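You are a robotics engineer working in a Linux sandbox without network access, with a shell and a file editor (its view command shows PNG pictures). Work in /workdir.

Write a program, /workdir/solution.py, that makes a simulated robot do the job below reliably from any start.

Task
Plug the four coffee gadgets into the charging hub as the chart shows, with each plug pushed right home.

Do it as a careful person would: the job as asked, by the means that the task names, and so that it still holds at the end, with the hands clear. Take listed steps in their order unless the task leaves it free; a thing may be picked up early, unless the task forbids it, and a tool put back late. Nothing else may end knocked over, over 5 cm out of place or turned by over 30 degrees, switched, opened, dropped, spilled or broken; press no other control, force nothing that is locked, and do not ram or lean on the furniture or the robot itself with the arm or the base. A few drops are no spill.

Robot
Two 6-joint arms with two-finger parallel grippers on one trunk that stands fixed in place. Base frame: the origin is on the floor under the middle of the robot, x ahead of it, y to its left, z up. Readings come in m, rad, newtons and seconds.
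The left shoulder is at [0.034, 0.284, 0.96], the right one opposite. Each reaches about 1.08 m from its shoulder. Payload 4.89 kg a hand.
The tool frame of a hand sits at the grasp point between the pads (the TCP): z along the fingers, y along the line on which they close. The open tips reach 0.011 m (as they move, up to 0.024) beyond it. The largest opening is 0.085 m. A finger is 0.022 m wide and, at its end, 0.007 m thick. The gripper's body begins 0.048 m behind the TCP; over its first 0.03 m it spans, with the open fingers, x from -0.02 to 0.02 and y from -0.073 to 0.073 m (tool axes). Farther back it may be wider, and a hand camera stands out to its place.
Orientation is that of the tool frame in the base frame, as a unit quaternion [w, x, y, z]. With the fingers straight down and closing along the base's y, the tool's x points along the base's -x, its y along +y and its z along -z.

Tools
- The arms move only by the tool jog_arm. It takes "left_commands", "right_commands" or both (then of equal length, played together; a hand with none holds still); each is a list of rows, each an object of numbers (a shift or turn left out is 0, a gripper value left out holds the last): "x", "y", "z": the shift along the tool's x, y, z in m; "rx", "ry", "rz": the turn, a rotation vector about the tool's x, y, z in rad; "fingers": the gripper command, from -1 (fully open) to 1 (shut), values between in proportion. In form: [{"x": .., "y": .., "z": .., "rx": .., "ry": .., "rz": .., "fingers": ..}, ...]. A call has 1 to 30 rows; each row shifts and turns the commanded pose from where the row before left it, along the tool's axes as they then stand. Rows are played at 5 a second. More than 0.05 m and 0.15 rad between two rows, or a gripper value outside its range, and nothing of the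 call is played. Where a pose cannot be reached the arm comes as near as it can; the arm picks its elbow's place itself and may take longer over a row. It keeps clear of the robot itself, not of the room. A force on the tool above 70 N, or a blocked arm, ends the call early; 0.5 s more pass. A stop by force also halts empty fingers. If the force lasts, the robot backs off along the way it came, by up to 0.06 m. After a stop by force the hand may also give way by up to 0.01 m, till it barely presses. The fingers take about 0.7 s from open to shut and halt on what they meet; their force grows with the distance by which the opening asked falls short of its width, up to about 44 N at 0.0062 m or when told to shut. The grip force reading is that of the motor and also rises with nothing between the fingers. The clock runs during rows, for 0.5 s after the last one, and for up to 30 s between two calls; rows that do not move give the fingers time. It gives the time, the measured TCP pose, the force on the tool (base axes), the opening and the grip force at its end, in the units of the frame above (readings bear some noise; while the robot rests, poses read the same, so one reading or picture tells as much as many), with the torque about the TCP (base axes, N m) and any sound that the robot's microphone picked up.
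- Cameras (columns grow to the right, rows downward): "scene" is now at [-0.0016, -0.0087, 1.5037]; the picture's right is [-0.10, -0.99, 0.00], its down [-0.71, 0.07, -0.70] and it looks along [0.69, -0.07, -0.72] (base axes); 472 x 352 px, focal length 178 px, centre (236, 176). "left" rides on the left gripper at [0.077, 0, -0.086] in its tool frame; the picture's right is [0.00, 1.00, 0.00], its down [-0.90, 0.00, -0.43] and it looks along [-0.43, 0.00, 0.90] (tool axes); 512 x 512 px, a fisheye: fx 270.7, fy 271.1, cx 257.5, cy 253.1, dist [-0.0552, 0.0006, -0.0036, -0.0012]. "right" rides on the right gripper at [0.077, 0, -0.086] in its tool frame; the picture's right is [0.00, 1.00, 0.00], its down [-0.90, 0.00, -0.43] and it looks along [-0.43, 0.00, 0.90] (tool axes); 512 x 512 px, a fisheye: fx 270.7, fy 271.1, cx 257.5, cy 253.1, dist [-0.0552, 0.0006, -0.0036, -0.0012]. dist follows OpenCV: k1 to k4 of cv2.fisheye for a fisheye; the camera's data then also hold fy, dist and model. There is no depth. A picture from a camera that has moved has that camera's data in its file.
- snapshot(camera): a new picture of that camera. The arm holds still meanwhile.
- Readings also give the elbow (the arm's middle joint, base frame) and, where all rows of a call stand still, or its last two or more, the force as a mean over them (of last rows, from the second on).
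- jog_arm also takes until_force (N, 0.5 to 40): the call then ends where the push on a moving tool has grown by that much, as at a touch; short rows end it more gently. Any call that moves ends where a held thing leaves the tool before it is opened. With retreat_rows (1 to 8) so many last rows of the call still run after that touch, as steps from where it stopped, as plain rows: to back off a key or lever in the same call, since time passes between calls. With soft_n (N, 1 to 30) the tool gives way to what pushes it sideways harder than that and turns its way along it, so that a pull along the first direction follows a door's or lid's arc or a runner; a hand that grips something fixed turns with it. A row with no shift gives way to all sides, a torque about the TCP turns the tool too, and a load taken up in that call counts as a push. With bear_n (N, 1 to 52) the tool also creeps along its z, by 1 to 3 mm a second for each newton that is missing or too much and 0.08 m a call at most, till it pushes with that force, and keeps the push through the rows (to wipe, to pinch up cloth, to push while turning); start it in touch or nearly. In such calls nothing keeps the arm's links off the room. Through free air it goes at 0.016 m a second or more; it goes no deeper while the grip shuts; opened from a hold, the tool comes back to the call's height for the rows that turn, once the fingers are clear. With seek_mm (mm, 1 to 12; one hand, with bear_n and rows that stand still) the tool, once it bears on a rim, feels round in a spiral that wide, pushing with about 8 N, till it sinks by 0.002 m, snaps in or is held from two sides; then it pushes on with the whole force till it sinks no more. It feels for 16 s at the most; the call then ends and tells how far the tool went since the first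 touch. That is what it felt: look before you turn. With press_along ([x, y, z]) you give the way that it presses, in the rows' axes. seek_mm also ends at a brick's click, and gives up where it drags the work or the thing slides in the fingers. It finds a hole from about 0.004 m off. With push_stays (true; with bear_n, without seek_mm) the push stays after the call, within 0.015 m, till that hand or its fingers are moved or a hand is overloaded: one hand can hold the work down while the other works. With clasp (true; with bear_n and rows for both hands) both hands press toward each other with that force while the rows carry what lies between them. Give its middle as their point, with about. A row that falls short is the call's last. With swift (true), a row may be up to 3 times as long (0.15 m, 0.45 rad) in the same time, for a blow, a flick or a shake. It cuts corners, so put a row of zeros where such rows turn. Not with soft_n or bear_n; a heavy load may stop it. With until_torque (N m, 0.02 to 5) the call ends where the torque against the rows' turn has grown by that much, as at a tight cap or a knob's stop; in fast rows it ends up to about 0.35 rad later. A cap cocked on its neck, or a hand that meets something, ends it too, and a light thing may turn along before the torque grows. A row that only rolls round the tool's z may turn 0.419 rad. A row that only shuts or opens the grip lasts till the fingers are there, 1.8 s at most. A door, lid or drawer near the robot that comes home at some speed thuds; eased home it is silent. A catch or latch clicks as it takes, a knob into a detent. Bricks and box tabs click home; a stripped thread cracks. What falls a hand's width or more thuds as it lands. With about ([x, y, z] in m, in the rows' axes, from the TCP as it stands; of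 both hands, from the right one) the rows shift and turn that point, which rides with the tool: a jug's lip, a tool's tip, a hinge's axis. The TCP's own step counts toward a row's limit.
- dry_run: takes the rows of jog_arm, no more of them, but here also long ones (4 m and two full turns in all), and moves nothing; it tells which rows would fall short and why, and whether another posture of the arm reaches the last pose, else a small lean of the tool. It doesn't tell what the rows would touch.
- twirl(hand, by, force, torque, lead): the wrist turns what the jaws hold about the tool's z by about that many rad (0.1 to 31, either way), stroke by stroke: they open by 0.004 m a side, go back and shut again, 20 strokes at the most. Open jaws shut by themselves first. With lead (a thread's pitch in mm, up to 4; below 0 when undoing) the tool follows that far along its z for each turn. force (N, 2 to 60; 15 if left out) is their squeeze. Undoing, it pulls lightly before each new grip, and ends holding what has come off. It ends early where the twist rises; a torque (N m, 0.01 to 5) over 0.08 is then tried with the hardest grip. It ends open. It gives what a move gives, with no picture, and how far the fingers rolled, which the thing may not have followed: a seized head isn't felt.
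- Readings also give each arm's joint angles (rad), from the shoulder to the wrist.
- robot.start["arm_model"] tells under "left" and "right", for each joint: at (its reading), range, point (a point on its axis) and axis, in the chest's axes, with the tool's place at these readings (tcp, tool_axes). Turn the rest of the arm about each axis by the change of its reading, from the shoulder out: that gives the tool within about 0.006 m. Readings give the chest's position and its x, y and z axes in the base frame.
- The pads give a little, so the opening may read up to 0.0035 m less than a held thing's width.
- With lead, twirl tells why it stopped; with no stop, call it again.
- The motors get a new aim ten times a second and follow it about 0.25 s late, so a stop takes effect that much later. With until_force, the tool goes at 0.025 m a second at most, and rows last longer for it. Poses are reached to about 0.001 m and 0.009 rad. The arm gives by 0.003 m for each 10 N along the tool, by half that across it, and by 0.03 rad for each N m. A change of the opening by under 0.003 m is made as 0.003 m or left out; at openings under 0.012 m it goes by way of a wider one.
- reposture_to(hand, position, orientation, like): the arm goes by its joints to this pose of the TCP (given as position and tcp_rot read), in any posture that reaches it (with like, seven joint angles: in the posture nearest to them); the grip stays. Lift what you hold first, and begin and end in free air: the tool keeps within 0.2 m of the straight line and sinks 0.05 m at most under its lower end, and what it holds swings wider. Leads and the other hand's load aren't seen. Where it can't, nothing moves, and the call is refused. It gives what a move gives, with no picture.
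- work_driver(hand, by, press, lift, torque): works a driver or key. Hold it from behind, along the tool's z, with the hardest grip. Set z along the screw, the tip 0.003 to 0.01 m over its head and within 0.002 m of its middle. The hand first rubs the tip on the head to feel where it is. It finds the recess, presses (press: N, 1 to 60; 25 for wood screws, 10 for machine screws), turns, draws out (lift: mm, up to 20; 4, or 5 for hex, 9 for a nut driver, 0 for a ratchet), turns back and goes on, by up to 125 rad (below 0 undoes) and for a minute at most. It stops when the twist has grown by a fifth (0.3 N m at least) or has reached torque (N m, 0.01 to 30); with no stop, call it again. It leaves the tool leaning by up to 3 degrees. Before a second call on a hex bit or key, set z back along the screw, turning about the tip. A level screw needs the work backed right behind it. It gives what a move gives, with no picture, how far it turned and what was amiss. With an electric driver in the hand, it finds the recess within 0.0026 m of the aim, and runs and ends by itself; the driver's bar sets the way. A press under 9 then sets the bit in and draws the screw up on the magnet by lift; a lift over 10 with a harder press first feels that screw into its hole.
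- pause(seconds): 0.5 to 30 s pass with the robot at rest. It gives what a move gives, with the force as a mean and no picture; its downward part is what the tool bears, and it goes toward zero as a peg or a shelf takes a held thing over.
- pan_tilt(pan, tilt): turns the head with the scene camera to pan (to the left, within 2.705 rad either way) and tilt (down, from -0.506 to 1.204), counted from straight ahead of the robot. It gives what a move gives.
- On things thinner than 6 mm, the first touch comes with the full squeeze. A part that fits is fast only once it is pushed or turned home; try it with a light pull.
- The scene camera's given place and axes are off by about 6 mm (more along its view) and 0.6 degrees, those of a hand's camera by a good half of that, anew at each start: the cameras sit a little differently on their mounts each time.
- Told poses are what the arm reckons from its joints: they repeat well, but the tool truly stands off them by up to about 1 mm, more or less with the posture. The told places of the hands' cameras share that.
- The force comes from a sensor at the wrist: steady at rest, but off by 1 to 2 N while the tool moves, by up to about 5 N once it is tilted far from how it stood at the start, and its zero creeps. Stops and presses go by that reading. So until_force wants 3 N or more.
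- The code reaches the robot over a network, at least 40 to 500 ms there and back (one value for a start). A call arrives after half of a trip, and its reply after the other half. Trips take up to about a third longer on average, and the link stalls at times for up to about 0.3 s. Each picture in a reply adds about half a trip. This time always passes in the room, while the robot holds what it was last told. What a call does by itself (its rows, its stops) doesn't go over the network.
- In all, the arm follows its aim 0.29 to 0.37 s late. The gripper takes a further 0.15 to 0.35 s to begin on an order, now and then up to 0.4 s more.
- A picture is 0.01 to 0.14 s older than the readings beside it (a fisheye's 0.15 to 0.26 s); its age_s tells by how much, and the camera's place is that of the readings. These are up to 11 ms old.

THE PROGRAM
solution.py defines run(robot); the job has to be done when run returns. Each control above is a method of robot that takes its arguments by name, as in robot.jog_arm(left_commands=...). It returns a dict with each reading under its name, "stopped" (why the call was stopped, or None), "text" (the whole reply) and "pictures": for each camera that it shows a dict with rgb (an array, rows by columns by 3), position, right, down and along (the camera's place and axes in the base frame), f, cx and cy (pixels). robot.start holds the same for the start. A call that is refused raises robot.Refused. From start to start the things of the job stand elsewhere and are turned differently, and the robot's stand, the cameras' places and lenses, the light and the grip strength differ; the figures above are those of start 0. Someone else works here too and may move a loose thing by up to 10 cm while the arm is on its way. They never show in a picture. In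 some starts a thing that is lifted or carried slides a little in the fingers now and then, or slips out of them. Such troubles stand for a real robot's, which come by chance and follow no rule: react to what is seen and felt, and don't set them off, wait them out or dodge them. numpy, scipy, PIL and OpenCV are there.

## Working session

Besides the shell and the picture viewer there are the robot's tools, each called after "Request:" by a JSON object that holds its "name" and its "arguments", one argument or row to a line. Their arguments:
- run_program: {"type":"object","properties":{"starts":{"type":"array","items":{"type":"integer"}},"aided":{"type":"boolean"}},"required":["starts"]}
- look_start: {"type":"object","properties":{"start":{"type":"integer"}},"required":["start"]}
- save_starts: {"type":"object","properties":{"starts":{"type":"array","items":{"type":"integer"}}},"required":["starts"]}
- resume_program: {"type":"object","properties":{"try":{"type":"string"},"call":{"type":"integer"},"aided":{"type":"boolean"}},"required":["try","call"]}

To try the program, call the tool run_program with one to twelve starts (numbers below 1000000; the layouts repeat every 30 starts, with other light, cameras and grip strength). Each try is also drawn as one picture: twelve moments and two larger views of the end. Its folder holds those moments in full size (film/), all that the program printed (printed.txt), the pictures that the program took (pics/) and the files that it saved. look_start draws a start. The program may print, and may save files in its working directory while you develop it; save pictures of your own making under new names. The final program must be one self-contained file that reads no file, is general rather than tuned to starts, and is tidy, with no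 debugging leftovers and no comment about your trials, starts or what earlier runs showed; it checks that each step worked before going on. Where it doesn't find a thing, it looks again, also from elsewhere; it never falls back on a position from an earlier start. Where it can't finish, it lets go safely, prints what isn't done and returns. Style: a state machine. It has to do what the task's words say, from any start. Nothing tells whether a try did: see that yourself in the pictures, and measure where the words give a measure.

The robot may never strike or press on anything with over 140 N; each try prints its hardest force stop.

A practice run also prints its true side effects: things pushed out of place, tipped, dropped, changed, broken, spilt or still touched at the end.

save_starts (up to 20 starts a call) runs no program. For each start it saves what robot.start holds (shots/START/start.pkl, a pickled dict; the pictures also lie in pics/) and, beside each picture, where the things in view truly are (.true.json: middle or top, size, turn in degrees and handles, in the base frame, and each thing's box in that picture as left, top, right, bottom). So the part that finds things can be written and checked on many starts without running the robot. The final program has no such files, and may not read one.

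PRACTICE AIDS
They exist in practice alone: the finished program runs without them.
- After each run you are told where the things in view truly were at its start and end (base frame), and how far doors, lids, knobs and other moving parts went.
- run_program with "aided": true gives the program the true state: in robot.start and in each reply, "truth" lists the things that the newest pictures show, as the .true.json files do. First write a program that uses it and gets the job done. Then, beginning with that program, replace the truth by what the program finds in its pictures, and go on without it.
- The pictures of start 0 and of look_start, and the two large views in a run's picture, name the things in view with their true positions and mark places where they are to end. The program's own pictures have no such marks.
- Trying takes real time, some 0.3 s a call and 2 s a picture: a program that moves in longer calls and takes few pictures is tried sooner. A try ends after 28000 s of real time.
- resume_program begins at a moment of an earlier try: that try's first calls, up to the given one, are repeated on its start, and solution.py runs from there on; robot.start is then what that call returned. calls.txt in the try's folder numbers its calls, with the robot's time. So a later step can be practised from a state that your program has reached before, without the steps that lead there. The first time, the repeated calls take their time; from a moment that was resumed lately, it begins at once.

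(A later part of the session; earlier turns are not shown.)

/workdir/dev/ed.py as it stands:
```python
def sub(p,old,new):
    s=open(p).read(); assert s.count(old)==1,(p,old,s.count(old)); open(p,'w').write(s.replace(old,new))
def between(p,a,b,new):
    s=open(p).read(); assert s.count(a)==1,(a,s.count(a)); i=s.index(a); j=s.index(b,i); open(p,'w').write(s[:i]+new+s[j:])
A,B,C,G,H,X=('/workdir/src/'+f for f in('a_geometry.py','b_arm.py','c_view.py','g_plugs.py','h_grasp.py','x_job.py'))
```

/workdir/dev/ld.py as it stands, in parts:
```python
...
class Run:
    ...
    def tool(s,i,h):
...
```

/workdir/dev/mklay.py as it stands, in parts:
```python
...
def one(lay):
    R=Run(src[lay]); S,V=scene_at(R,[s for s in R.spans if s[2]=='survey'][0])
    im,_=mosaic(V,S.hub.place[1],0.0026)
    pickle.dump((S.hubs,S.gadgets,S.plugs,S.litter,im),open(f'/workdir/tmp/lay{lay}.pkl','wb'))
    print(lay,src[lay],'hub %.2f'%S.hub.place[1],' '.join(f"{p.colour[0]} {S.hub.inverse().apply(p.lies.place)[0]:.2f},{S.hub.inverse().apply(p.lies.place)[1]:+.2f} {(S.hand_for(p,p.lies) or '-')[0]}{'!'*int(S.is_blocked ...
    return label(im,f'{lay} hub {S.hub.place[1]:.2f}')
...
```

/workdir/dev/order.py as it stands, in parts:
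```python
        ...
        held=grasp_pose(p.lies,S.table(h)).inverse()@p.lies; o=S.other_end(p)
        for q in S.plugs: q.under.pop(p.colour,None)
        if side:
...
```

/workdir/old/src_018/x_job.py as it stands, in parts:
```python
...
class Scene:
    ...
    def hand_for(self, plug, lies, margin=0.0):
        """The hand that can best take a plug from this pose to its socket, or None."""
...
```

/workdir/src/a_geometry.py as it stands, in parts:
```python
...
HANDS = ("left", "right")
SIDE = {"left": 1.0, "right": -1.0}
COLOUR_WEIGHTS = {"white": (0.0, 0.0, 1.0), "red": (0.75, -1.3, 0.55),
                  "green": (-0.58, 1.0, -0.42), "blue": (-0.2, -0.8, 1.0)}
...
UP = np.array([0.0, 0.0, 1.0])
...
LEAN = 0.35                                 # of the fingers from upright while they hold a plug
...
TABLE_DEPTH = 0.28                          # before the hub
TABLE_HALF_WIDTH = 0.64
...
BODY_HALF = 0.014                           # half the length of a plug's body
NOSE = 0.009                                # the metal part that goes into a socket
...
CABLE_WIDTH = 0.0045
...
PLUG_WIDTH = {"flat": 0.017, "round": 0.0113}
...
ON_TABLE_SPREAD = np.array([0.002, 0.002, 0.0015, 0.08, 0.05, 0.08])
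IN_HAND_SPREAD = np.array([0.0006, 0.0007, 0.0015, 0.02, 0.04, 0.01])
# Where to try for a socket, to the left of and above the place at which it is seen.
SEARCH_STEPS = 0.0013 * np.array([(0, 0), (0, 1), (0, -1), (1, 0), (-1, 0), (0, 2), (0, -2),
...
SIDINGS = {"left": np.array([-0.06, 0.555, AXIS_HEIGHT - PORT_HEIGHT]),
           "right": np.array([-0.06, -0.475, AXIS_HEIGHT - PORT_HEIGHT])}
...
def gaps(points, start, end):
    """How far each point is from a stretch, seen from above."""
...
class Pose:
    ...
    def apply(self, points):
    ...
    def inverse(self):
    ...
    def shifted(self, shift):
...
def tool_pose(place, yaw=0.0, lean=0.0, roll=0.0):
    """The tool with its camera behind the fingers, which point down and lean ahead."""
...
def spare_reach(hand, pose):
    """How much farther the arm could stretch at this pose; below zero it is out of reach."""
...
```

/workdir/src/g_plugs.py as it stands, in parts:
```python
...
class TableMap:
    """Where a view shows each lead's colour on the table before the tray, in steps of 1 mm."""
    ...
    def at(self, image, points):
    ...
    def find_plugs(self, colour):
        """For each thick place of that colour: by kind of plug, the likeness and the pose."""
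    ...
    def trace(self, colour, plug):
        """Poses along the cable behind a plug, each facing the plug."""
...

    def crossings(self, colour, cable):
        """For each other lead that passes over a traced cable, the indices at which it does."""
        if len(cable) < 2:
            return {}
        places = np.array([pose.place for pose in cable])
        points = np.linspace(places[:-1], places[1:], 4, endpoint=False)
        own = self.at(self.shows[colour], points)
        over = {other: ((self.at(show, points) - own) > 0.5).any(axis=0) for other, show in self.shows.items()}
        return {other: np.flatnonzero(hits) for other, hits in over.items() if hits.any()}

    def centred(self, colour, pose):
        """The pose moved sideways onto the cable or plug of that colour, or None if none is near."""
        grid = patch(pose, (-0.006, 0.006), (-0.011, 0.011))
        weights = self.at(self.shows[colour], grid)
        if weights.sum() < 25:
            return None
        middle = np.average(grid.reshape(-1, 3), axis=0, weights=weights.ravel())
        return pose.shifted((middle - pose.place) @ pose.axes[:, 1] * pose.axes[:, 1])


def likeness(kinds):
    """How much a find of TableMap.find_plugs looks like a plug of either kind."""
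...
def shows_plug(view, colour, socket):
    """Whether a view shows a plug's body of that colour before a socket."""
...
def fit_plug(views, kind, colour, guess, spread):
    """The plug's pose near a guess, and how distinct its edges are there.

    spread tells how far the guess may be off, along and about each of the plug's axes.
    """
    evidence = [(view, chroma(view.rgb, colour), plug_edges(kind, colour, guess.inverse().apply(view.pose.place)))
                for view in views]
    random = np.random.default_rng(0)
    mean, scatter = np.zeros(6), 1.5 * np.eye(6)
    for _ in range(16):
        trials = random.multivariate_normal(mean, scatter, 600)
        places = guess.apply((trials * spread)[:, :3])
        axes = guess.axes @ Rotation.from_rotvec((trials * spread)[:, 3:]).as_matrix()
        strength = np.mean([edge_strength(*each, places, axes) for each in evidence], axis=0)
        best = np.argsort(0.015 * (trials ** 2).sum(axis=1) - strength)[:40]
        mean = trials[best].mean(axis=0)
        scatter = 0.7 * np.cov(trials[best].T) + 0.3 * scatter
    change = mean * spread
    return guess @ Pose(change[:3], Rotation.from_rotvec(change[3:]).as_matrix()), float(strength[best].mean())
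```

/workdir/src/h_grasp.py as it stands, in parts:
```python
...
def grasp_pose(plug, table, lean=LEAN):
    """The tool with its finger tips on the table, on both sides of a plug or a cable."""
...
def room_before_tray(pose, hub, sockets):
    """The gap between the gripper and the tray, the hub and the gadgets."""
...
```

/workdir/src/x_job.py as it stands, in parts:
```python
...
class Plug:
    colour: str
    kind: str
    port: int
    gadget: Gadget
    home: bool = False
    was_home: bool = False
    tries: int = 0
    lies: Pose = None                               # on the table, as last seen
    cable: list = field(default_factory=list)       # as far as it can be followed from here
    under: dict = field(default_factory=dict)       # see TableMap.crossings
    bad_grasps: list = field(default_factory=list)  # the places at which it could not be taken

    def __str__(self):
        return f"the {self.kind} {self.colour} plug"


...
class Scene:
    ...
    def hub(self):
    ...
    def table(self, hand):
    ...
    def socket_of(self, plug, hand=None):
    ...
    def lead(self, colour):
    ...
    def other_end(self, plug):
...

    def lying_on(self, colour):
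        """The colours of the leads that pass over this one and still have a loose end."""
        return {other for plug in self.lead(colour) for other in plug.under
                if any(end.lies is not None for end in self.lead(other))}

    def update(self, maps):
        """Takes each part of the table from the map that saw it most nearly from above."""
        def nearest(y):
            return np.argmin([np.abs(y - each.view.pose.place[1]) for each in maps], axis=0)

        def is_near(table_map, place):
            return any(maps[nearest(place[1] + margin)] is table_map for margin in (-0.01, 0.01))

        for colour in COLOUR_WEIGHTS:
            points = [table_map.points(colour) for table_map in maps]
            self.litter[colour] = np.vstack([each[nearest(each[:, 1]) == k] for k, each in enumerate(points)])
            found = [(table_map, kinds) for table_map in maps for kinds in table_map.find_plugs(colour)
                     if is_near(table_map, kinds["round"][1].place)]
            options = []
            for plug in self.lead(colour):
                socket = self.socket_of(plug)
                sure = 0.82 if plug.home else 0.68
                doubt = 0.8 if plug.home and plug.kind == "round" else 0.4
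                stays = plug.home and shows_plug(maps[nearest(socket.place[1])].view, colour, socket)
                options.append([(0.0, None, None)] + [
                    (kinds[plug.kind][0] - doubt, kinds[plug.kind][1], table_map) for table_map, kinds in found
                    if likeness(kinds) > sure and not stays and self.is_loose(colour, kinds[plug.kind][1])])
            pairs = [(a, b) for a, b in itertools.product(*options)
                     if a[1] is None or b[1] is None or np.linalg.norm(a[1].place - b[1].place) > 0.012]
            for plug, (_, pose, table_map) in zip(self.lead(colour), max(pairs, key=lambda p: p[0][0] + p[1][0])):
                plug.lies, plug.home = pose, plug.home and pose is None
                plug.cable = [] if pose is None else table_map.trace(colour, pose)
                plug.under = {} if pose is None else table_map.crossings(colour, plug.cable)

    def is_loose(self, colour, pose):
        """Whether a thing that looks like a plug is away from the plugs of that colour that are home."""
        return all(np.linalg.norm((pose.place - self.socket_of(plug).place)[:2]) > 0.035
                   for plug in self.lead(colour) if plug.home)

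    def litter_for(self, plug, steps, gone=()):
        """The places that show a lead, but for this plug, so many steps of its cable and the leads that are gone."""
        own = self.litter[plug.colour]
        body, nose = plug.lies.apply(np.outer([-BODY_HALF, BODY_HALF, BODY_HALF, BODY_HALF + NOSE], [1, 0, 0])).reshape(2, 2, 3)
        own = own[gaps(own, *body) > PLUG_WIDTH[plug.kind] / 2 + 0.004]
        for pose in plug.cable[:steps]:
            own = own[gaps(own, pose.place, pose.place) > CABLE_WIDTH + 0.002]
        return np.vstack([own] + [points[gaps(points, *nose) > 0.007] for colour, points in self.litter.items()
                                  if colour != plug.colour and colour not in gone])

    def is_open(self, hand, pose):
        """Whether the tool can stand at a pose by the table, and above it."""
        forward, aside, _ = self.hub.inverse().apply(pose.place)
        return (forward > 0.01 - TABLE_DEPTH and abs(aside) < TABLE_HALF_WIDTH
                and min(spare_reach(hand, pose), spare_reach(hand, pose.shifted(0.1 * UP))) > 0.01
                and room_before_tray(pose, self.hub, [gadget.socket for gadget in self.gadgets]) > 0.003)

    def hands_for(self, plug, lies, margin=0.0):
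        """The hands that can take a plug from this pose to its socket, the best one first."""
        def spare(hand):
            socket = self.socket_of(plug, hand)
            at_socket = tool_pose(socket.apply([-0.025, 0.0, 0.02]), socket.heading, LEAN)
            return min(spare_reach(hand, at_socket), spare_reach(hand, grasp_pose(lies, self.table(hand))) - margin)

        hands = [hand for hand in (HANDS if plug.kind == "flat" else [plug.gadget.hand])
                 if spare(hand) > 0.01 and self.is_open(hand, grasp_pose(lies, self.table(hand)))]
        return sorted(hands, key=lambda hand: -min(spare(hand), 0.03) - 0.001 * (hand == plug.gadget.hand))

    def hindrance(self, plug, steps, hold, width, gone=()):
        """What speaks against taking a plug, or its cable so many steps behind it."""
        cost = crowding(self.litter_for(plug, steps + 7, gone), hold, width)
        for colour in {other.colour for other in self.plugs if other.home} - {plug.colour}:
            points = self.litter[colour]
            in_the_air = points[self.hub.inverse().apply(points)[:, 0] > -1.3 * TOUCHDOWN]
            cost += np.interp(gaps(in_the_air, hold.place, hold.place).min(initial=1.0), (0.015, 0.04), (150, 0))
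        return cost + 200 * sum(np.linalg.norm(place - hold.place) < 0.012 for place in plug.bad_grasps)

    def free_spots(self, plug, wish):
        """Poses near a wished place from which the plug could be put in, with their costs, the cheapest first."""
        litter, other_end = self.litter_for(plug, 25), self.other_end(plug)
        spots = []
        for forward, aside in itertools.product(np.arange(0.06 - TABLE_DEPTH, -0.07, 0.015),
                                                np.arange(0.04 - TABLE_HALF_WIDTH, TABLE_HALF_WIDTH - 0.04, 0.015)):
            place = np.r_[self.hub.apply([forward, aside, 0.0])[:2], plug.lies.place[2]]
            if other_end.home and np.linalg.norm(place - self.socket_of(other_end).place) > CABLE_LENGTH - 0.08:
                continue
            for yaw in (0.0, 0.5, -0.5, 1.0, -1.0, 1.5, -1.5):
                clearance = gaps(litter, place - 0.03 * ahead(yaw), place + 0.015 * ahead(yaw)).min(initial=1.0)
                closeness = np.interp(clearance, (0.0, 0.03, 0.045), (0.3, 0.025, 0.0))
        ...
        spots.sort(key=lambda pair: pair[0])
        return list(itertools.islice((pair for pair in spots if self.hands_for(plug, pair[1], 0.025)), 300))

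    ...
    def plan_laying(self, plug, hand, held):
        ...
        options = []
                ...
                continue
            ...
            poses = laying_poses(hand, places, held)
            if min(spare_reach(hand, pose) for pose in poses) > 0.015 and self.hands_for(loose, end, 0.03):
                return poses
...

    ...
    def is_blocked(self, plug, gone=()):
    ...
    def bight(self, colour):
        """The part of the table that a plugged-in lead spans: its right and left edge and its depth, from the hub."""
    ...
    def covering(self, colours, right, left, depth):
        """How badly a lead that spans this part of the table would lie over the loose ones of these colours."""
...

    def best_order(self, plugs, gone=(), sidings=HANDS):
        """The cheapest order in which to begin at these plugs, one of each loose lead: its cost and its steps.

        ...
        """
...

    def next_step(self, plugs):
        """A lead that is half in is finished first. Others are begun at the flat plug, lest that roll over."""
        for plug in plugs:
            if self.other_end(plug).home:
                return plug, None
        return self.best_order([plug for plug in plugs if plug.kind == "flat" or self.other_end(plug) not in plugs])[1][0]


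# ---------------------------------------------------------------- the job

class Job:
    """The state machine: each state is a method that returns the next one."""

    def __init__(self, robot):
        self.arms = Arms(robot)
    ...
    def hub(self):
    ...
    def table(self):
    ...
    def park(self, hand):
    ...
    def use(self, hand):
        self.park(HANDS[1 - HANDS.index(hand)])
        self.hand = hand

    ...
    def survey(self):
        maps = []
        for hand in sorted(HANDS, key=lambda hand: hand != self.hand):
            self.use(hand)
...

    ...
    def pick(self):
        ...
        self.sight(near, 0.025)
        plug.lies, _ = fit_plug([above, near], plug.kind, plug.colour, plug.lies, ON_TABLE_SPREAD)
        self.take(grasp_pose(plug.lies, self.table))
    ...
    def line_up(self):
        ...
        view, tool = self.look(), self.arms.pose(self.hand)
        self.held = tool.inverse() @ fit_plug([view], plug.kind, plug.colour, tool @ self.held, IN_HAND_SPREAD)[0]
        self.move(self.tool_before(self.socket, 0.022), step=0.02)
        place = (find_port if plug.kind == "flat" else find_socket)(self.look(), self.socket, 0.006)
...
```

View /workdir/tmp/m.png

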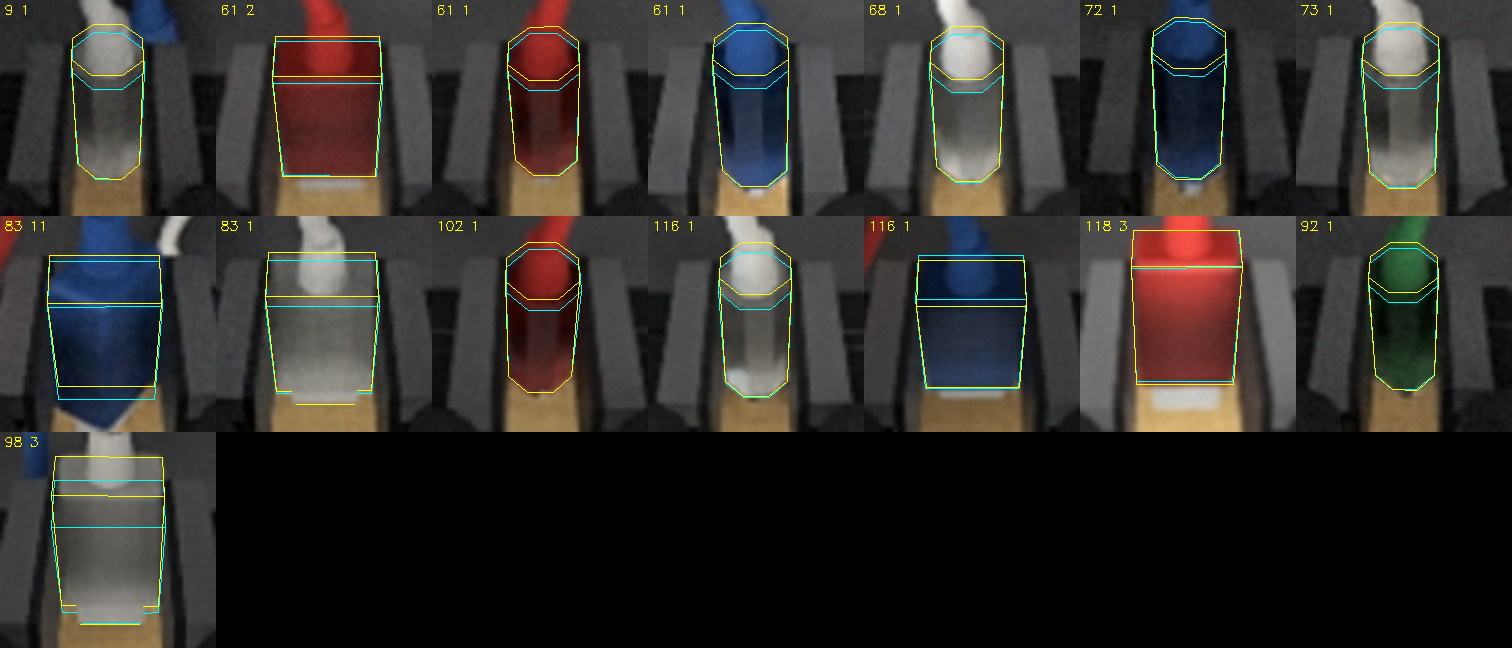

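```bash
cd /workdir && python - <<'EOF'
exec(open('/workdir/dev/ed.py').read())
sub(A,'''IN_HAND_SPREAD = np.array([0.0006, 0.0007, 0.0015, 0.02, 0.04, 0.01])
''','''IN_HAND_SPREAD = {"flat": np.array([0.001, 0.0007, 0.0015, 0.02, 0.08, 0.01]),
                  "round": np.array([0.0006, 0.0007, 0.0015, 0.02, 0.04, 0.01])}
''')
sub(X,'''        self.held = tool.inverse() @ fit_plug([view], plug.kind, plug.colour, tool @ self.held, IN_HAND_SPREAD)[0]
''','''        seen = fit_plug([view], plug.kind, plug.colour, tool @ self.held, IN_HAND_SPREAD[plug.kind])
        self.held = tool.inverse() @ seen
''')
sub(X,'plug.lies, _ = fit_plug(','plug.lies = fit_plug(')
sub(G,'''    """The plug's pose near a guess, and how distinct its edges are there.
''','''    """The plug's pose near a guess at which its edges stand out best.
''')
sub(G,''', float(strength[best].mean())''','')
between(X,'    def update(self, maps):','    def is_loose(','''    def update(self, maps):
        """Takes each part of the table from the map that saw it most nearly from above."""
        def nearest(y):
            return np.argmin([np.abs(y - each.view.pose.place[1]) for each in maps], axis=0)

        def is_near(table_map, place):
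            return any(maps[nearest(place[1] + margin)] is table_map for margin in (-0.01, 0.01))

        for colour in COLOUR_WEIGHTS:
            points = [table_map.points(colour) for table_map in maps]
            self.litter[colour] = np.vstack([each[nearest(each[:, 1]) == k] for k, each in enumerate(points)])
            finds = [(table_map, kinds) for table_map in maps for kinds in table_map.find_plugs(colour)
                     if is_near(table_map, kinds["round"][1].place)]
            self.place_ends(colour, finds, [maps[nearest(self.socket_of(end).place[1])].view
                                            for end in self.lead(colour)])
        for plug in self.plugs:
            if plug.lies is not None and plug.colour != "white":
                self.claim_nose(plug)

    def place_ends(self, colour, finds, socket_views):
        """Shares the finds out to a lead's plugs. One that was home counts as out only on good evidence."""
        options = []
        for plug, view in zip(self.lead(colour), socket_views):
            sure = 0.82 if plug.home else 0.68
            doubt = 0.8 if plug.home and plug.kind == "round" else 0.4
            stays = plug.home and shows_plug(view, colour, self.socket_of(plug))
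            options.append([(0.0, None, None)] + [
                (kinds[plug.kind][0] - doubt, kinds[plug.kind][1], table_map) for table_map, kinds in finds
                if likeness(kinds) > sure and not stays and self.is_loose(colour, kinds[plug.kind][1])])
        pairs = [(a, b) for a, b in itertools.product(*options)
                 if a[1] is None or b[1] is None or np.linalg.norm(a[1].place - b[1].place) > 0.012]
        for plug, (_, pose, table_map) in zip(self.lead(colour), max(pairs, key=lambda p: p[0][0] + p[1][0])):
            plug.lies, plug.home = pose, plug.home and pose is None
            plug.cable = [] if pose is None else table_map.trace(colour, pose)
            plug.under = set() if pose is None else table_map.crossings(colour, plug.cable)

    def claim_nose(self, plug):
        """A plug's metal nose looks white, but belongs to its own lead."""
        white = self.litter["white"]
        on_nose = gaps(white, *plug.lies.apply([[BODY_HALF, 0, 0], [BODY_HALF + NOSE, 0, 0]])) < 0.008
        self.litter[plug.colour] = np.vstack([self.litter[plug.colour], white[on_nose]])
        self.litter["white"] = white[~on_nose]

''')
between(X,'    def litter_for(','    def hindrance(','''    def litter_for(self, plug, steps, gone=()):
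        """The places that show a lead, but for this plug, so many steps of its cable and the leads that are gone."""
        own, ends = self.litter[plug.colour], plug.lies.apply([[-BODY_HALF, 0, 0], [BODY_HALF + NOSE, 0, 0]])
        own = own[gaps(own, *ends) > PLUG_WIDTH[plug.kind] / 2 + 0.004]
        for pose in plug.cable[:steps]:
            own = own[gaps(own, pose.place, pose.place) > CABLE_WIDTH + 0.002]
        return np.vstack([own] + [points for colour, points in self.litter.items()
                                  if colour not in (plug.colour, *gone)])

    def is_open(self, hand, pose):
        """Whether the tool can stand at a pose by the table, and above it."""
        forward, aside, _ = self.hub.inverse().apply(pose.place)
        return (forward > 0.01 - TABLE_DEPTH and abs(aside) < TABLE_HALF_WIDTH
                and spare_reach(hand, pose) > 0.005 and spare_reach(hand, pose.shifted(0.06 * UP)) > 0.001
                and room_before_tray(pose, self.hub, [gadget.socket for gadget in self.gadgets]) > 0.003)

    def hands_for(self, plug, lies, margin=0.0):
        """The hands that can take a plug from this pose to its socket; first the one on its gadget's side."""
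        def is_able(hand):
            socket, grasp = self.socket_of(plug, hand), grasp_pose(lies, self.table(hand))
            at_socket = tool_pose(socket.apply([-0.025, 0.0, 0.02]), socket.heading, LEAN)
            return spare_reach(hand, at_socket) > 0.01 and spare_reach(hand, grasp) > margin and self.is_open(hand, grasp)

        hands = [plug.gadget.hand, OTHER[plug.gadget.hand]] if plug.kind == "flat" else [plug.gadget.hand]
        return [hand for hand in hands if is_able(hand)]

''')
sub(X,'self.hands_for(plug, pair[1], 0.025)','self.hands_for(plug, pair[1], 0.035)')
sub(X,'self.hands_for(loose, end, 0.03)','self.hands_for(loose, end, 0.04)')
sub(A,'''SIDE = {''','''OTHER = {"left": "right", "right": "left"}
SIDE = {''')
sub(X,'self.park(HANDS[1 - HANDS.index(hand)])','self.park(OTHER[hand])')
sub(X,'for hand in sorted(HANDS, key=lambda hand: hand != self.hand):','for hand in (self.hand, OTHER[self.hand]):')
sub(X,'''    under: dict = field(default_factory=dict)       # see TableMap.crossings''','''    under: set = field(default_factory=set)         # the colours of the leads that pass over that''')
between(G,'    def crossings(','    def centred(','''    def crossings(self, colour, cable):
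        """The colours of the other leads that pass over a traced cable."""
        if len(cable) < 2:
            return set()
        places = np.array([pose.place for pose in cable])
        points = np.linspace(places[:-1], places[1:], 4, endpoint=False)
        own = self.at(self.shows[colour], points)
        return {other for other, show in self.shows.items() if (self.at(show, points) - own).max() > 0.5}

''')
between(X,'    def lying_on(','    def update(','')
between(X,'    def best_order(','    def next_step(','''    def ways_with(self, plug, waiting, aside):
        """The costs of putting a lead in now (under None) and of setting it aside (under the hand to do that).

        waiting are the plugs of the leads that still lie where they were seen; aside those set aside, by hand.
        """
        colours = {other.colour for other in waiting}
        right, left, depth = self.bight(plug.colour)
        spanned = sum(right < self.bight(other.colour)[0] + 0.05 and self.bight(other.colour)[1] - 0.05 < left
                      for other in (*waiting, *aside.values()))
        ways = {None: self.covering(colours, right, left, depth) + 0.6 * spanned}
        for hand in self.hands_for(plug, plug.lies):
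            if hand not in aside and plug.kind == "flat" and not self.other_end(plug).was_home:
                middle = SIDINGS[hand][1]
                ways[hand] = (1.0 + plug.tries + 1.5 * (hand != plug.gadget.hand)
                              + 0.5 * self.covering(colours, middle - 0.1, middle + 0.065, TABLE_DEPTH))
        return ways

    def best_order(self, plugs, gone, aside):
        """The cheapest order in which to begin at these plugs, one of each loose lead: its cost and its steps."""
        best = (math.inf if plugs else 0.0, [])
        for plug in plugs:
            waiting = [other for other in plugs if other is not plug]
            over = {colour for end in self.lead(plug.colour) for colour in end.under}
            effort = (3.0 * self.is_blocked(plug, gone) + 2.0 * (plug.kind == "round")
                      + 0.7 * sum(other.colour in over for other in waiting))
            for hand, cost in self.ways_with(plug, waiting, aside).items():
                later, steps = self.best_order(waiting, (*gone, plug.colour), {**aside, hand: plug} if hand else aside)
                if effort + cost + later < best[0]:
                    best = (effort + cost + later, [(plug, hand)] + steps)
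        return best

''')
between(X,'    def next_step(','# ---------------------------------------------------------------- the job','''    def next_step(self, plugs):
        """The plug to go on with, and the hand that is to set its lead aside, or None if it is to be put in.

        A lead that is half in is finished first. Others are begun at the flat plug, lest that roll over.
        """
        for plug in plugs:
            if self.other_end(plug).home:
                return plug, None
        firsts = [plug for plug in plugs if plug.kind == "flat" or self.other_end(plug) not in plugs]
        _, steps = self.best_order(firsts, (), {})
        return steps[0]


''')
s=open('/workdir/dev/order.py').read().replace("q.under.pop(p.colour,None)","q.under=set(q.under)-{p.colour}"); open('/workdir/dev/order.py','w').write(s)
s=open('/workdir/dev/mklay.py').read().replace("(S.hand_for(p,p.lies) or '-')[0]","(S.hands_for(p,p.lies) or '-')[0][0]").replace("S.lying_on(p.colour)","p.under|S.other_end(p).under"); open('/workdir/dev/mklay.py','w').write(s)
EOF
python dev/mklay.py | grep '!' ; python dev/order.py $(seq 0 29); python dev/why.py 020 | cut -c1-200 | sed 's/np.float64//g'
```

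```text
3 018_start63 hub 0.10 w -0.07,-0.06 l< b -0.19,+0.25 l!<g r -0.19,-0.30 r< g -0.10,+0.15 l<
19 018_start79 hub -0.00 w -0.12,-0.02 l!< b -0.16,+0.37 l< r -0.11,-0.27 r< g -0.12,+0.11 r<w
28 015_start58 hub 0.00 w -0.14,-0.00 l!< b -0.11,+0.33 l< r -0.16,-0.26 r< g -0.05,+0.13 r<w
0 ['w^l', 'rr', 'gr', 'bl', 'wl'] 1.2
1 ['w^l', 'rr', 'gr', 'bl', 'wl'] 1.8
2 ['g^r', 'w^l', 'bl', 'wl', 'rr', 'gr'] 1.5
3 ['w^l', 'rr', 'gl', 'bl', 'wl'] 1.2
4 ['w^l', 'rr', 'gr', 'bl', 'wl'] 1.4
5 ['w^l', 'rr', 'gl', 'bl', 'wl'] 1.2
6 ['w^l', 'rr', 'gl', 'bl', 'wl'] 1.2
7 ['w^l', 'rr', 'gr', 'bl', 'wl'] 1.5
8 ['w^l', 'rr', 'gr', 'bl', 'wl'] 1.8
9 ['w^l', 'rr', 'gr', 'bl', 'wl'] 1.4
10 ['g^r', 'bl', 'wl', 'rr', 'gr'] 1.3
11 ['w^l', 'rr', 'gr', 'bl', 'wl'] 1.5
12 ['w^l', 'w^l', 'rr', 'gr', 'b!l', 'wl'] 2.0
13 ['g^r', 'bl', 'wl', 'rr', 'gr'] 1.3
14 ['g^r', 'bl', 'wl', 'rr', 'gr'] 1.5
15 ['w^l', 'rr', 'gl', 'bl', 'wl'] 1.1
16 ['w^l', 'rr', 'gr', 'bl', 'wl'] 1.5
17 ['g^r', 'bl', 'wl', 'rr', 'gr'] 1.6
18 ['w^l', 'rr', 'gr', 'bl', 'wl'] 1.5
19 ['g^r', 'w^l', 'bl', 'wl', 'rr', 'gr'] 1.9
20 ['w^l', 'rr', 'gr', 'bl', 'wl'] 1.7
21 ['w^l', 'rr', 'gr', 'bl', 'wl'] 1.9
22 ['w^l', 'rr', 'gr', 'bl', 'wl'] 1.6
23 ['w^l', 'rr', 'gl', 'bl', 'wl'] 1.3
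24 ['g^r', 'bl', 'wl', 'rr', 'gr'] 1.4
25 ['w^l', 'rr', 'gr', 'bl', 'wl'] 1.6
26 ['g^r', 'w^l', 'bl', 'wl', 'rr', 'gr'] 2.0
27 ['g^r', 'bl', 'wl', 'rr', 'gr'] 1.6
28 ['g^r', 'w^l', 'bl', 'wl', 'rr', 'gr'] 1.7
29 ['w^l', 'rr', 'gr', 'bl', 'wl'] 1.4
020_start102 211 the round green plug ['right'] -0.52 [-0.11 -0.24 -0.04] {'white': (0.0), 'red': (104.0), 'green': (0.0), 'blue': (0.0)} 254
020_start113 181 the flat green plug ['left'] -0.31 [-0.06  0.14 -0.04] {'white': (60.0), 'red': (44.0), 'green': (44.0), 'blue': (44.0)} 60
020_start113 257 the flat blue plug ['left'] 0.31 [-0.12  0.28 -0.04] {'white': (44.0), 'red': (44.0), 'green': (44.0), 'blue': (44.0)} 44
020_start116 208 the flat red plug ['right', 'left'] 0.10 [-0.07 -0.28 -0.04] {'white': (0.0), 'red': (0.0), 'green': (0.0), 'blue': (0.0)} 0
020_start116 280 the round red plug ['right'] -0.52 [-0.1  -0.2  -0.04] {'white': (0.0), 'red': (0.0), 'green': (0.0), 'blue': (0.0)} 0
020_start116 345 the flat blue plug ['left'] 0.00 [-0.06  0.55 -0.04] {'white': (0.0), 'red': (0.0), 'green': (0.0), 'blue': (0.0)} 0
020_start116 463 the flat green plug ['right'] -0.10 [-0.06 -0.47 -0.04] {'white': (0.0), 'red': (0.0), 'green': (0.0), 'blue': (0.0)} 0
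020_start117 316 the flat green plug ['right'] -0.21 [-0.06 -0.48 -0.04] {'white': (0.0), 'red': (0.0), 'green': (0.0), 'blue': (0.0)} 0
020_start117 408 the round green plug ['right'] -1.05 [-0.12 -0.33 -0.04] {'white': (0.0), 'red': (0.0), 'green': (0.0), 'blue': (0.0)} 0
020_start118 201 the flat blue plug ['left'] 0.00 [-0.06  0.56 -0.04] {'white': (0.0), 'red': (0.0), 'green': (0.0), 'blue': (0.0)} 0
020_start118 356 the round red plug ['right'] -1.26 [-0.09 -0.34 -0.04] {'white': (0.0), 'red': (0.0), 'green': (0.0), 'blue': (0.0)} 0
020_start118 443 the flat green plug ['right'] 0.00 [-0.06 -0.48 -0.04] {'white': (0.0), 'red': (0.0), 'green': (0.0), 'blue': (0.0)} 0
020_start118 535 the round green plug ['right'] -0.84 [-0.13 -0.3  -0.04] {'white': (0.0), 'red': (0.0), 'green': (0.0), 'blue': (0.0)} 0
020_start98 364 the flat green plug ['right'] 0.00 [-0.06 -0.47 -0.04] {'white': (0.0), 'red': (0.0), 'green': (0.0), 'blue': (0.0)} 0
020_start98 456 the round green plug ['right'] -0.94 [-0.13 -0.29 -0.04] {'white': (0.0), 'red': (0.0), 'green': (0.0), 'blue': (0.0)} 0
020_start99 212 the round green plug ['right'] -0.63 [-0.12 -0.24 -0.04] {'white': (0.0), 'red': (128.0), 'green': (0.0), 'blue': (0.0)} 278
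```

```bash
cd /workdir && wc -l src/*.py && cat dev/build.sh && cat dev/hook.py && cat src/a_geometry.py src/b_arm.py
```

```text
  182 src/a_geometry.py
  100 src/b_arm.py
  101 src/c_view.py
   64 src/d_hub.py
   69 src/e_gadgets.py
   53 src/f_chart.py
  169 src/g_plugs.py
   78 src/h_grasp.py
  684 src/x_job.py
   13 src/y_run.py
 1513 total
cd /workdir; cat src/[a-x]_*.py dev/hook.py > solution.py && python -c "exec(open('solution.py').read())" && date


# ---- development hook
import pickle as _pickle, time as _time
def _pp(p): return None if p is None else (p.place.copy(), p.axes.copy())
class _Rec:
    def __init__(s, robot):
        s._r = robot; s.start = robot.start; s.Refused = robot.Refused; s.n = 0; s.log = []; s.pics = 0; s.marks = []
    def __getattr__(s, name):
        f = getattr(s._r, name)
        def call(**kw):
            r = f(**kw); s.n += 1; s.pics += name == 'snapshot'
            s.log.append((name, kw, {k: v for k, v in r.items() if k != 'text'}))
            return r
        return call
    def mark(s, name, job, note=None):
        p = job.plug; S = job.scene; sh = job.shift
        s.marks.append((s.n, name, dict(hand=job.hand, plug=p and (p.kind, p.colour), lies=p and _pp(p.lies), held=_pp(job.held), socket=_pp(job.socket), note=note,
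                                        shift=sh and (_pp(sh.hold), sh.width, sh.lean, _pp(sh.spot)),
                                        gadgets=[_pp(g.socket) for g in S.gadgets], home=[(q.kind, q.colour) for q in S.plugs if q.home])))
    def save(s, job):
        _pickle.dump((dict(s.start), s.log), open('log.pkl', 'wb')); S = job.scene
        _pickle.dump(({h: (job.arms.correction[h], S.hubs[h].place, S.hubs[h].heading) for h in S.hubs}, s.marks), open('cal.pkl', 'wb'))

def run(robot):
    t0 = _time.time()
    robot = _Rec(robot); job = Job(robot); state = job.orient; story = []
    try:
        while state is not None and _time.time() - t0 < 4000:
            name = state.__name__; robot.mark(name, job)
            if name in ('pick', 'catch'): story.append(('' if name == 'pick' else '~' if job.shift.width == CABLE_WIDTH else '>') + job.plug.kind[0] + job.plug.colour[0] + ('^' + job.hand[0] if name == 'pick' and job.to_siding else ''))
            if name == 'put_back': story.append('(back %.1f)' % (1000 * job.arms.opening(job.hand)))
            try:
                state = state()
            except (Trouble, robot.Refused) as trouble:
                story.append(f"[{robot.n} {name}: {str(trouble)[:70]}]"); robot.marks[-1][2]['note'] = str(trouble)
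                job.troubles += 1
                state = job.recover if job.troubles < 8 else None
        robot.mark('finish', job); job.finish()
    finally:
        robot.save(job); print(' '.join(story), 'real', round(_time.time() - t0))
"""Plug the four coffee gadgets into the charging hub as the chart shows.

The hands find the hub and calibrate their cameras on it, read the chart, and
slide each gadget against the tray's back rail. Then they take one plug after
another from the table and push it home. See Job for the state machine.
"""
import itertools
import math
from dataclasses import dataclass, field

import cv2
import numpy as np
from scipy.optimize import least_squares, linear_sum_assignment
from scipy.spatial.transform import Rotation

HANDS = ("left", "right")
OTHER = {"left": "right", "right": "left"}
SIDE = {"left": 1.0, "right": -1.0}
COLOUR_WEIGHTS = {"white": (0.0, 0.0, 1.0), "red": (0.75, -1.3, 0.55),
                  "green": (-0.58, 1.0, -0.42), "blue": (-0.2, -0.8, 1.0)}
HUES = ("red", "green", "blue")
UP = np.array([0.0, 0.0, 1.0])

# The robot (m, rad).
ARM_BASE = np.array([0.06, 0.42, 0.96])     # of the left arm; the right one is opposite
ARM_OFFSET = 0.134                          # of the wrist, sideways from the arm's plane
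ARM_LENGTH = 0.817                          # upper arm and forearm
WRIST_LINK = 0.1
WRIST_TO_TCP = 0.242
ROLL_LIMIT = 2.95
FULL_OPENING = 0.085
FINGER_REACH = 0.024                        # of nearly shut tips beyond the TCP
FINGER_HALF_WIDTH = 0.011
FINGER_THICKNESS = 0.007
FINGER_GAP = 0.005                          # on each side of a thing before it is gripped
CAMERA_MOUNT = np.array([0.077, 0.0, -0.086])
FINGERS_DOWN = np.diag([-1.0, 1.0, -1.0])
LEAN = 0.35                                 # of the fingers from upright while they hold a plug

# The things (m).
PORT_PITCH = 0.044
PORT_HEIGHT = 0.045                         # over the table
SOCKET_HEIGHT = 0.043
TRAY_HEIGHT = 0.03
TRAY_LIP = 0.015                            # how far the tray stands out before the hub
HUB_HALF_WIDTH = 0.095
TABLE_DEPTH = 0.28                          # before the hub
TABLE_HALF_WIDTH = 0.64
CHART_PLACE = np.array([0.285, 0.0, 0.085])  # roughly, from the hub's ports
CHART_LEAN = 0.5
BODY_HALF = 0.014                           # half the length of a plug's body
NOSE = 0.009                                # the metal part that goes into a socket
BOOT = 0.009
PLUG_LENGTH = NOSE + 2 * BODY_HALF + BOOT
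CABLE_LENGTH = 0.47
CABLE_WIDTH = 0.0045
CABLE_BEND = 0.025                          # the radius with which it droops
HANGING_LENGTH = CABLE_LENGTH + PLUG_LENGTH
TOUCHDOWN = 0.1                             # how far before a socket its cable comes down on the table
LAID_LENGTH = HANGING_LENGTH - 0.075        # from there to the tip of the other plug
TRACE_STEP = 0.004
AXIS_HEIGHT = 0.0057                        # of a plug that lies on the table
PLUG_WIDTH = {"flat": 0.017, "round": 0.0113}
PLUG_HEIGHT = {"flat": 0.0087, "round": 0.0113}
SQUARE_HOLD = {"flat": (0.0155, 0.0178), "round": (0.0095, 0.0135)}  # the fingers' opening on a plug

# Where the hub is to be in the tool's frame, and the tool's yaw, lean and roll.
CALIBRATION_VIEWS = (((0.0, 0.0, 0.14), -0.5, 0.3, 0.0), ((0.0, 0.0, 0.13), 0.0, 0.5, 0.4),
                     ((0.0, 0.0, 0.14), 0.5, 0.4, 0.0), ((0.0, 0.0, 0.13), 0.0, 0.5, -0.4),
                     ((0.03, 0.0, 0.13), 0.0, 0.9, 0.0), ((0.01, 0.0, 0.065), 0.0, 0.8, 0.0),
                     ((-0.015, 0.0, 0.11), 0.0, 0.2, 0.0))
# How far a plug may be off its first guess, along and about its own axes.
ON_TABLE_SPREAD = np.array([0.002, 0.002, 0.0015, 0.08, 0.05, 0.08])
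IN_HAND_SPREAD = {"flat": np.array([0.001, 0.0007, 0.0015, 0.02, 0.08, 0.01]),
                  "round": np.array([0.0006, 0.0007, 0.0015, 0.02, 0.04, 0.01])}
# Where to try for a socket, to the left of and above the place at which it is seen.
SEARCH_STEPS = 0.0013 * np.array([(0, 0), (0, 1), (0, -1), (1, 0), (-1, 0), (0, 2), (0, -2),
                                  (1, 1), (-1, -1), (-1, 1), (1, -1), (0, 0)])
# Where each hand sets down a lead that is in the way: its flat plug's place from the hub's ports.
SIDINGS = {"left": np.array([-0.06, 0.555, AXIS_HEIGHT - PORT_HEIGHT]),
           "right": np.array([-0.06, -0.475, AXIS_HEIGHT - PORT_HEIGHT])}
MAP_VIEWS = (0.14, 0.42)                    # how far beside the hub each hand looks down on the table
CARRY_HEIGHT = 0.07
LIFT_HEIGHT = HANGING_LENGTH + 0.055
MOST_TRIES = 7                              # of handling one plug
MOST_TROUBLES = 25


# ---------------------------------------------------------------- geometry

def unit(vector):
    return vector / np.linalg.norm(vector)


def wrap(angle):
    return (angle + math.pi) % (2 * math.pi) - math.pi


def ahead(yaw):
    return np.array([math.cos(yaw), math.sin(yaw), 0.0])


def leftward(yaw):
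    return ahead(yaw + math.pi / 2)


def gaps(points, start, end):
    """How far each point is from a stretch, seen from above."""
    points, along = points[:, :2] - start[:2], (end - start)[:2]
    part = np.clip(points @ along / (along @ along + 1e-12), 0, 1)
    return np.linalg.norm(points - part[:, None] * along, axis=1)


def attitude(yaw=0.0, pitch=0.0, roll=0.0):
    """Axes turned left by yaw, nose up by pitch and then about the nose by roll."""
    return Rotation.from_euler("ZYX", [yaw, -pitch, roll]).as_matrix()


def angles_of(axes):
    yaw, dip, roll = Rotation.from_matrix(axes).as_euler("ZYX")
    return np.array([yaw, -dip, roll])


@dataclass
class Pose:
    """A place and three axes (the columns)."""
    place: np.ndarray
    axes: np.ndarray

    def __matmul__(self, other):
        return Pose(self.apply(other.place), self.axes @ other.axes)

    def apply(self, points):
        return np.asarray(points) @ self.axes.T + self.place

    def inverse(self):
        return Pose(-self.axes.T @ self.place, self.axes.T)

    def shifted(self, shift):
        return Pose(self.place + shift, self.axes)

    def distance(self, other):
        """How far apart two poses are, with a turn counted at a hand's breadth from its axis."""
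        change = self.inverse() @ other
        return np.linalg.norm(np.r_[change.place, 0.1 * change.turn])

    @property
    def heading(self):
        return math.atan2(self.axes[1, 0], self.axes[0, 0])

    @property
    def turn(self):
        return Rotation.from_matrix(self.axes).as_rotvec()


def tool_pose(place, yaw=0.0, lean=0.0, roll=0.0):
    """The tool with its camera behind the fingers, which point down and lean ahead."""
    return Pose(np.array(place, float), attitude(yaw, lean, roll) @ FINGERS_DOWN)


def aimed_at(target, spot, yaw=0.0, lean=0.0, roll=0.0):
    """The tool pose that has the target at the given spot of the tool's frame."""
    pose = tool_pose(target, yaw, lean, roll)
    return pose.shifted(-pose.axes @ np.array(spot, float))


def arm_azimuth(hand, pose):
    """The direction of the arm's plane, and the wrist's place from the arm's base."""
    wrist = pose.place - WRIST_TO_TCP * pose.axes[:, 2] - ARM_BASE * [1, SIDE[hand], 1]
    aside = math.asin(min(1.0, ARM_OFFSET / math.hypot(wrist[0], wrist[1])))
    return math.atan2(wrist[1], wrist[0]) + SIDE[hand] * aside, wrist


def spare_reach(hand, pose):
    """How much farther the arm could stretch at this pose; below zero it is out of reach."""
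    azimuth, wrist = arm_azimuth(hand, pose)
    link = unit(np.cross(pose.axes[:, 2], leftward(azimuth)))
    if math.acos(np.clip(-pose.axes[:, 0] @ link, -1, 1)) > ROLL_LIMIT:
        return -1.0
    joint = wrist - WRIST_LINK * link
    return ARM_LENGTH - math.hypot(joint @ ahead(azimuth), joint[2])


# ---------------------------------------------------------------- the arms

class Trouble(Exception):
    """A step did not work out; the state machine decides how to go on."""


class Arms:
    """Moves the hands by poses in the base frame and keeps the newest readings."""

    def __init__(self, robot):
        self.robot = robot
        self.reading = robot.start
        self.aim = {hand: self.pose(hand) for hand in HANDS}
        self.correction = {hand: np.zeros(6) for hand in HANDS}
        self.heard = ""

    def pose(self, hand):
        w, x, y, z = self.reading[hand + "_tcp_rot"]
        return Pose(np.array(self.reading[hand + "_position"], float),
                    Rotation.from_quat([x, y, z, w]).as_matrix())

    def opening(self, hand):
        return self.reading[hand + "_width"]

    def look(self, hand):
        return View(self.robot.snapshot(camera=hand)["pictures"][hand], self.correction[hand])

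    def jog(self, hand, rows, **options):
        """Plays the rows; tells why the call was stopped, or None."""
        self.reading = self.robot.jog_arm(**{hand + "_commands": rows}, **options)
        self.heard += str(self.reading.get("heard") or "")
        return self.reading["stopped"]

    def rest(self, seconds):
        self.reading = self.robot.pause(seconds=seconds)

    def grip(self, hand, opening):
        self.jog(hand, [{"fingers": self.finger_command(opening)}])

    @staticmethod
    def finger_command(opening):
        return float(np.clip(1 - 2 * opening / FULL_OPENING, -1, 1))

    def path_to(self, hand, goals, step, turn):
        """Poses through the goals, turning the way that the wrist's last joint allows."""
        def coordinates(pose):
            angles = angles_of(pose.axes @ FINGERS_DOWN)
            azimuth = arm_azimuth(hand, pose)[0]
            angles[0] = azimuth + wrap(angles[0] - azimuth)
            return np.r_[pose.place, angles]

        path = []
        corners = [coordinates(pose) for pose in (self.aim[hand], *goals)]
        for start, end in zip(corners, corners[1:]):
            count = math.ceil(max(np.linalg.norm(end[:3] - start[:3]) / step,
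                                  np.linalg.norm(end[3:] - start[3:]) / turn, 1))
            path += [tool_pose(between[:3], *between[3:]) for between in np.linspace(start, end, count + 1)[1:]]
        return path

    def rows_along(self, hand, path):
        changes = [last.inverse() @ pose for last, pose in zip([self.aim[hand]] + path, path)]
        return [dict(zip(("x", "y", "z", "rx", "ry", "rz"), np.r_[change.place, change.turn].tolist()))
                for change in changes]

    def move(self, hand, *goals, step=0.04, turn=0.11, opening=None, **limits):
        """A move that ends at rest. Raises Trouble if the hand does not get there."""
        goal = goals[-1]
        path = self.path_to(hand, goals, step, turn) + [goal] * 2
        while path:
            part, path = path[:30], path[30:]
            rows = self.rows_along(hand, part)
            if opening is not None:
                rows[0]["fingers"], opening = self.finger_command(opening), None
            stopped = self.jog(hand, rows, **limits)
            self.aim[hand] = self.pose(hand) if stopped else part[-1]
            if stopped and ("left the tool" not in stopped or self.opening(hand) < 0.001):
                raise Trouble(f"the {hand} hand's move was {stopped}")
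            if stopped:
                reached = int(np.argmin([self.aim[hand].distance(pose) for pose in part]))
                path = self.path_to(hand, part[reached:reached + 1], step, turn) + part[reached:] + path
        error = goal.inverse() @ self.pose(hand)
        if np.linalg.norm(error.place) > 0.008 or np.linalg.norm(error.turn) > 0.06:
            self.aim[hand] = self.pose(hand)
            raise Trouble(f"the {hand} hand fell short of its goal")
        self.aim[hand] = goal @ Pose(error.place / 2, Rotation.from_rotvec(error.turn / 2).as_matrix())

    def feel(self, hand, shift, force, step=0.001):
        """Shifts the hand slowly till the push has grown by force; tells whether it did."""
        start = self.aim[hand]
        length = np.linalg.norm(shift)
        path = self.path_to(hand, [start.shifted(shift)], max(step, length / 29.5), 0.1)
        stopped = self.jog(hand, self.rows_along(hand, path), until_force=force)
        if stopped:
            length = (self.pose(hand).place - start.place) @ unit(shift)
        self.aim[hand] = start.shifted(length * unit(shift))
        rest = shift - length * unit(shift)
        if stopped and "left the tool" in stopped and np.linalg.norm(rest) > step:
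            return self.feel(hand, rest, force, step)
        return bool(stopped)
```

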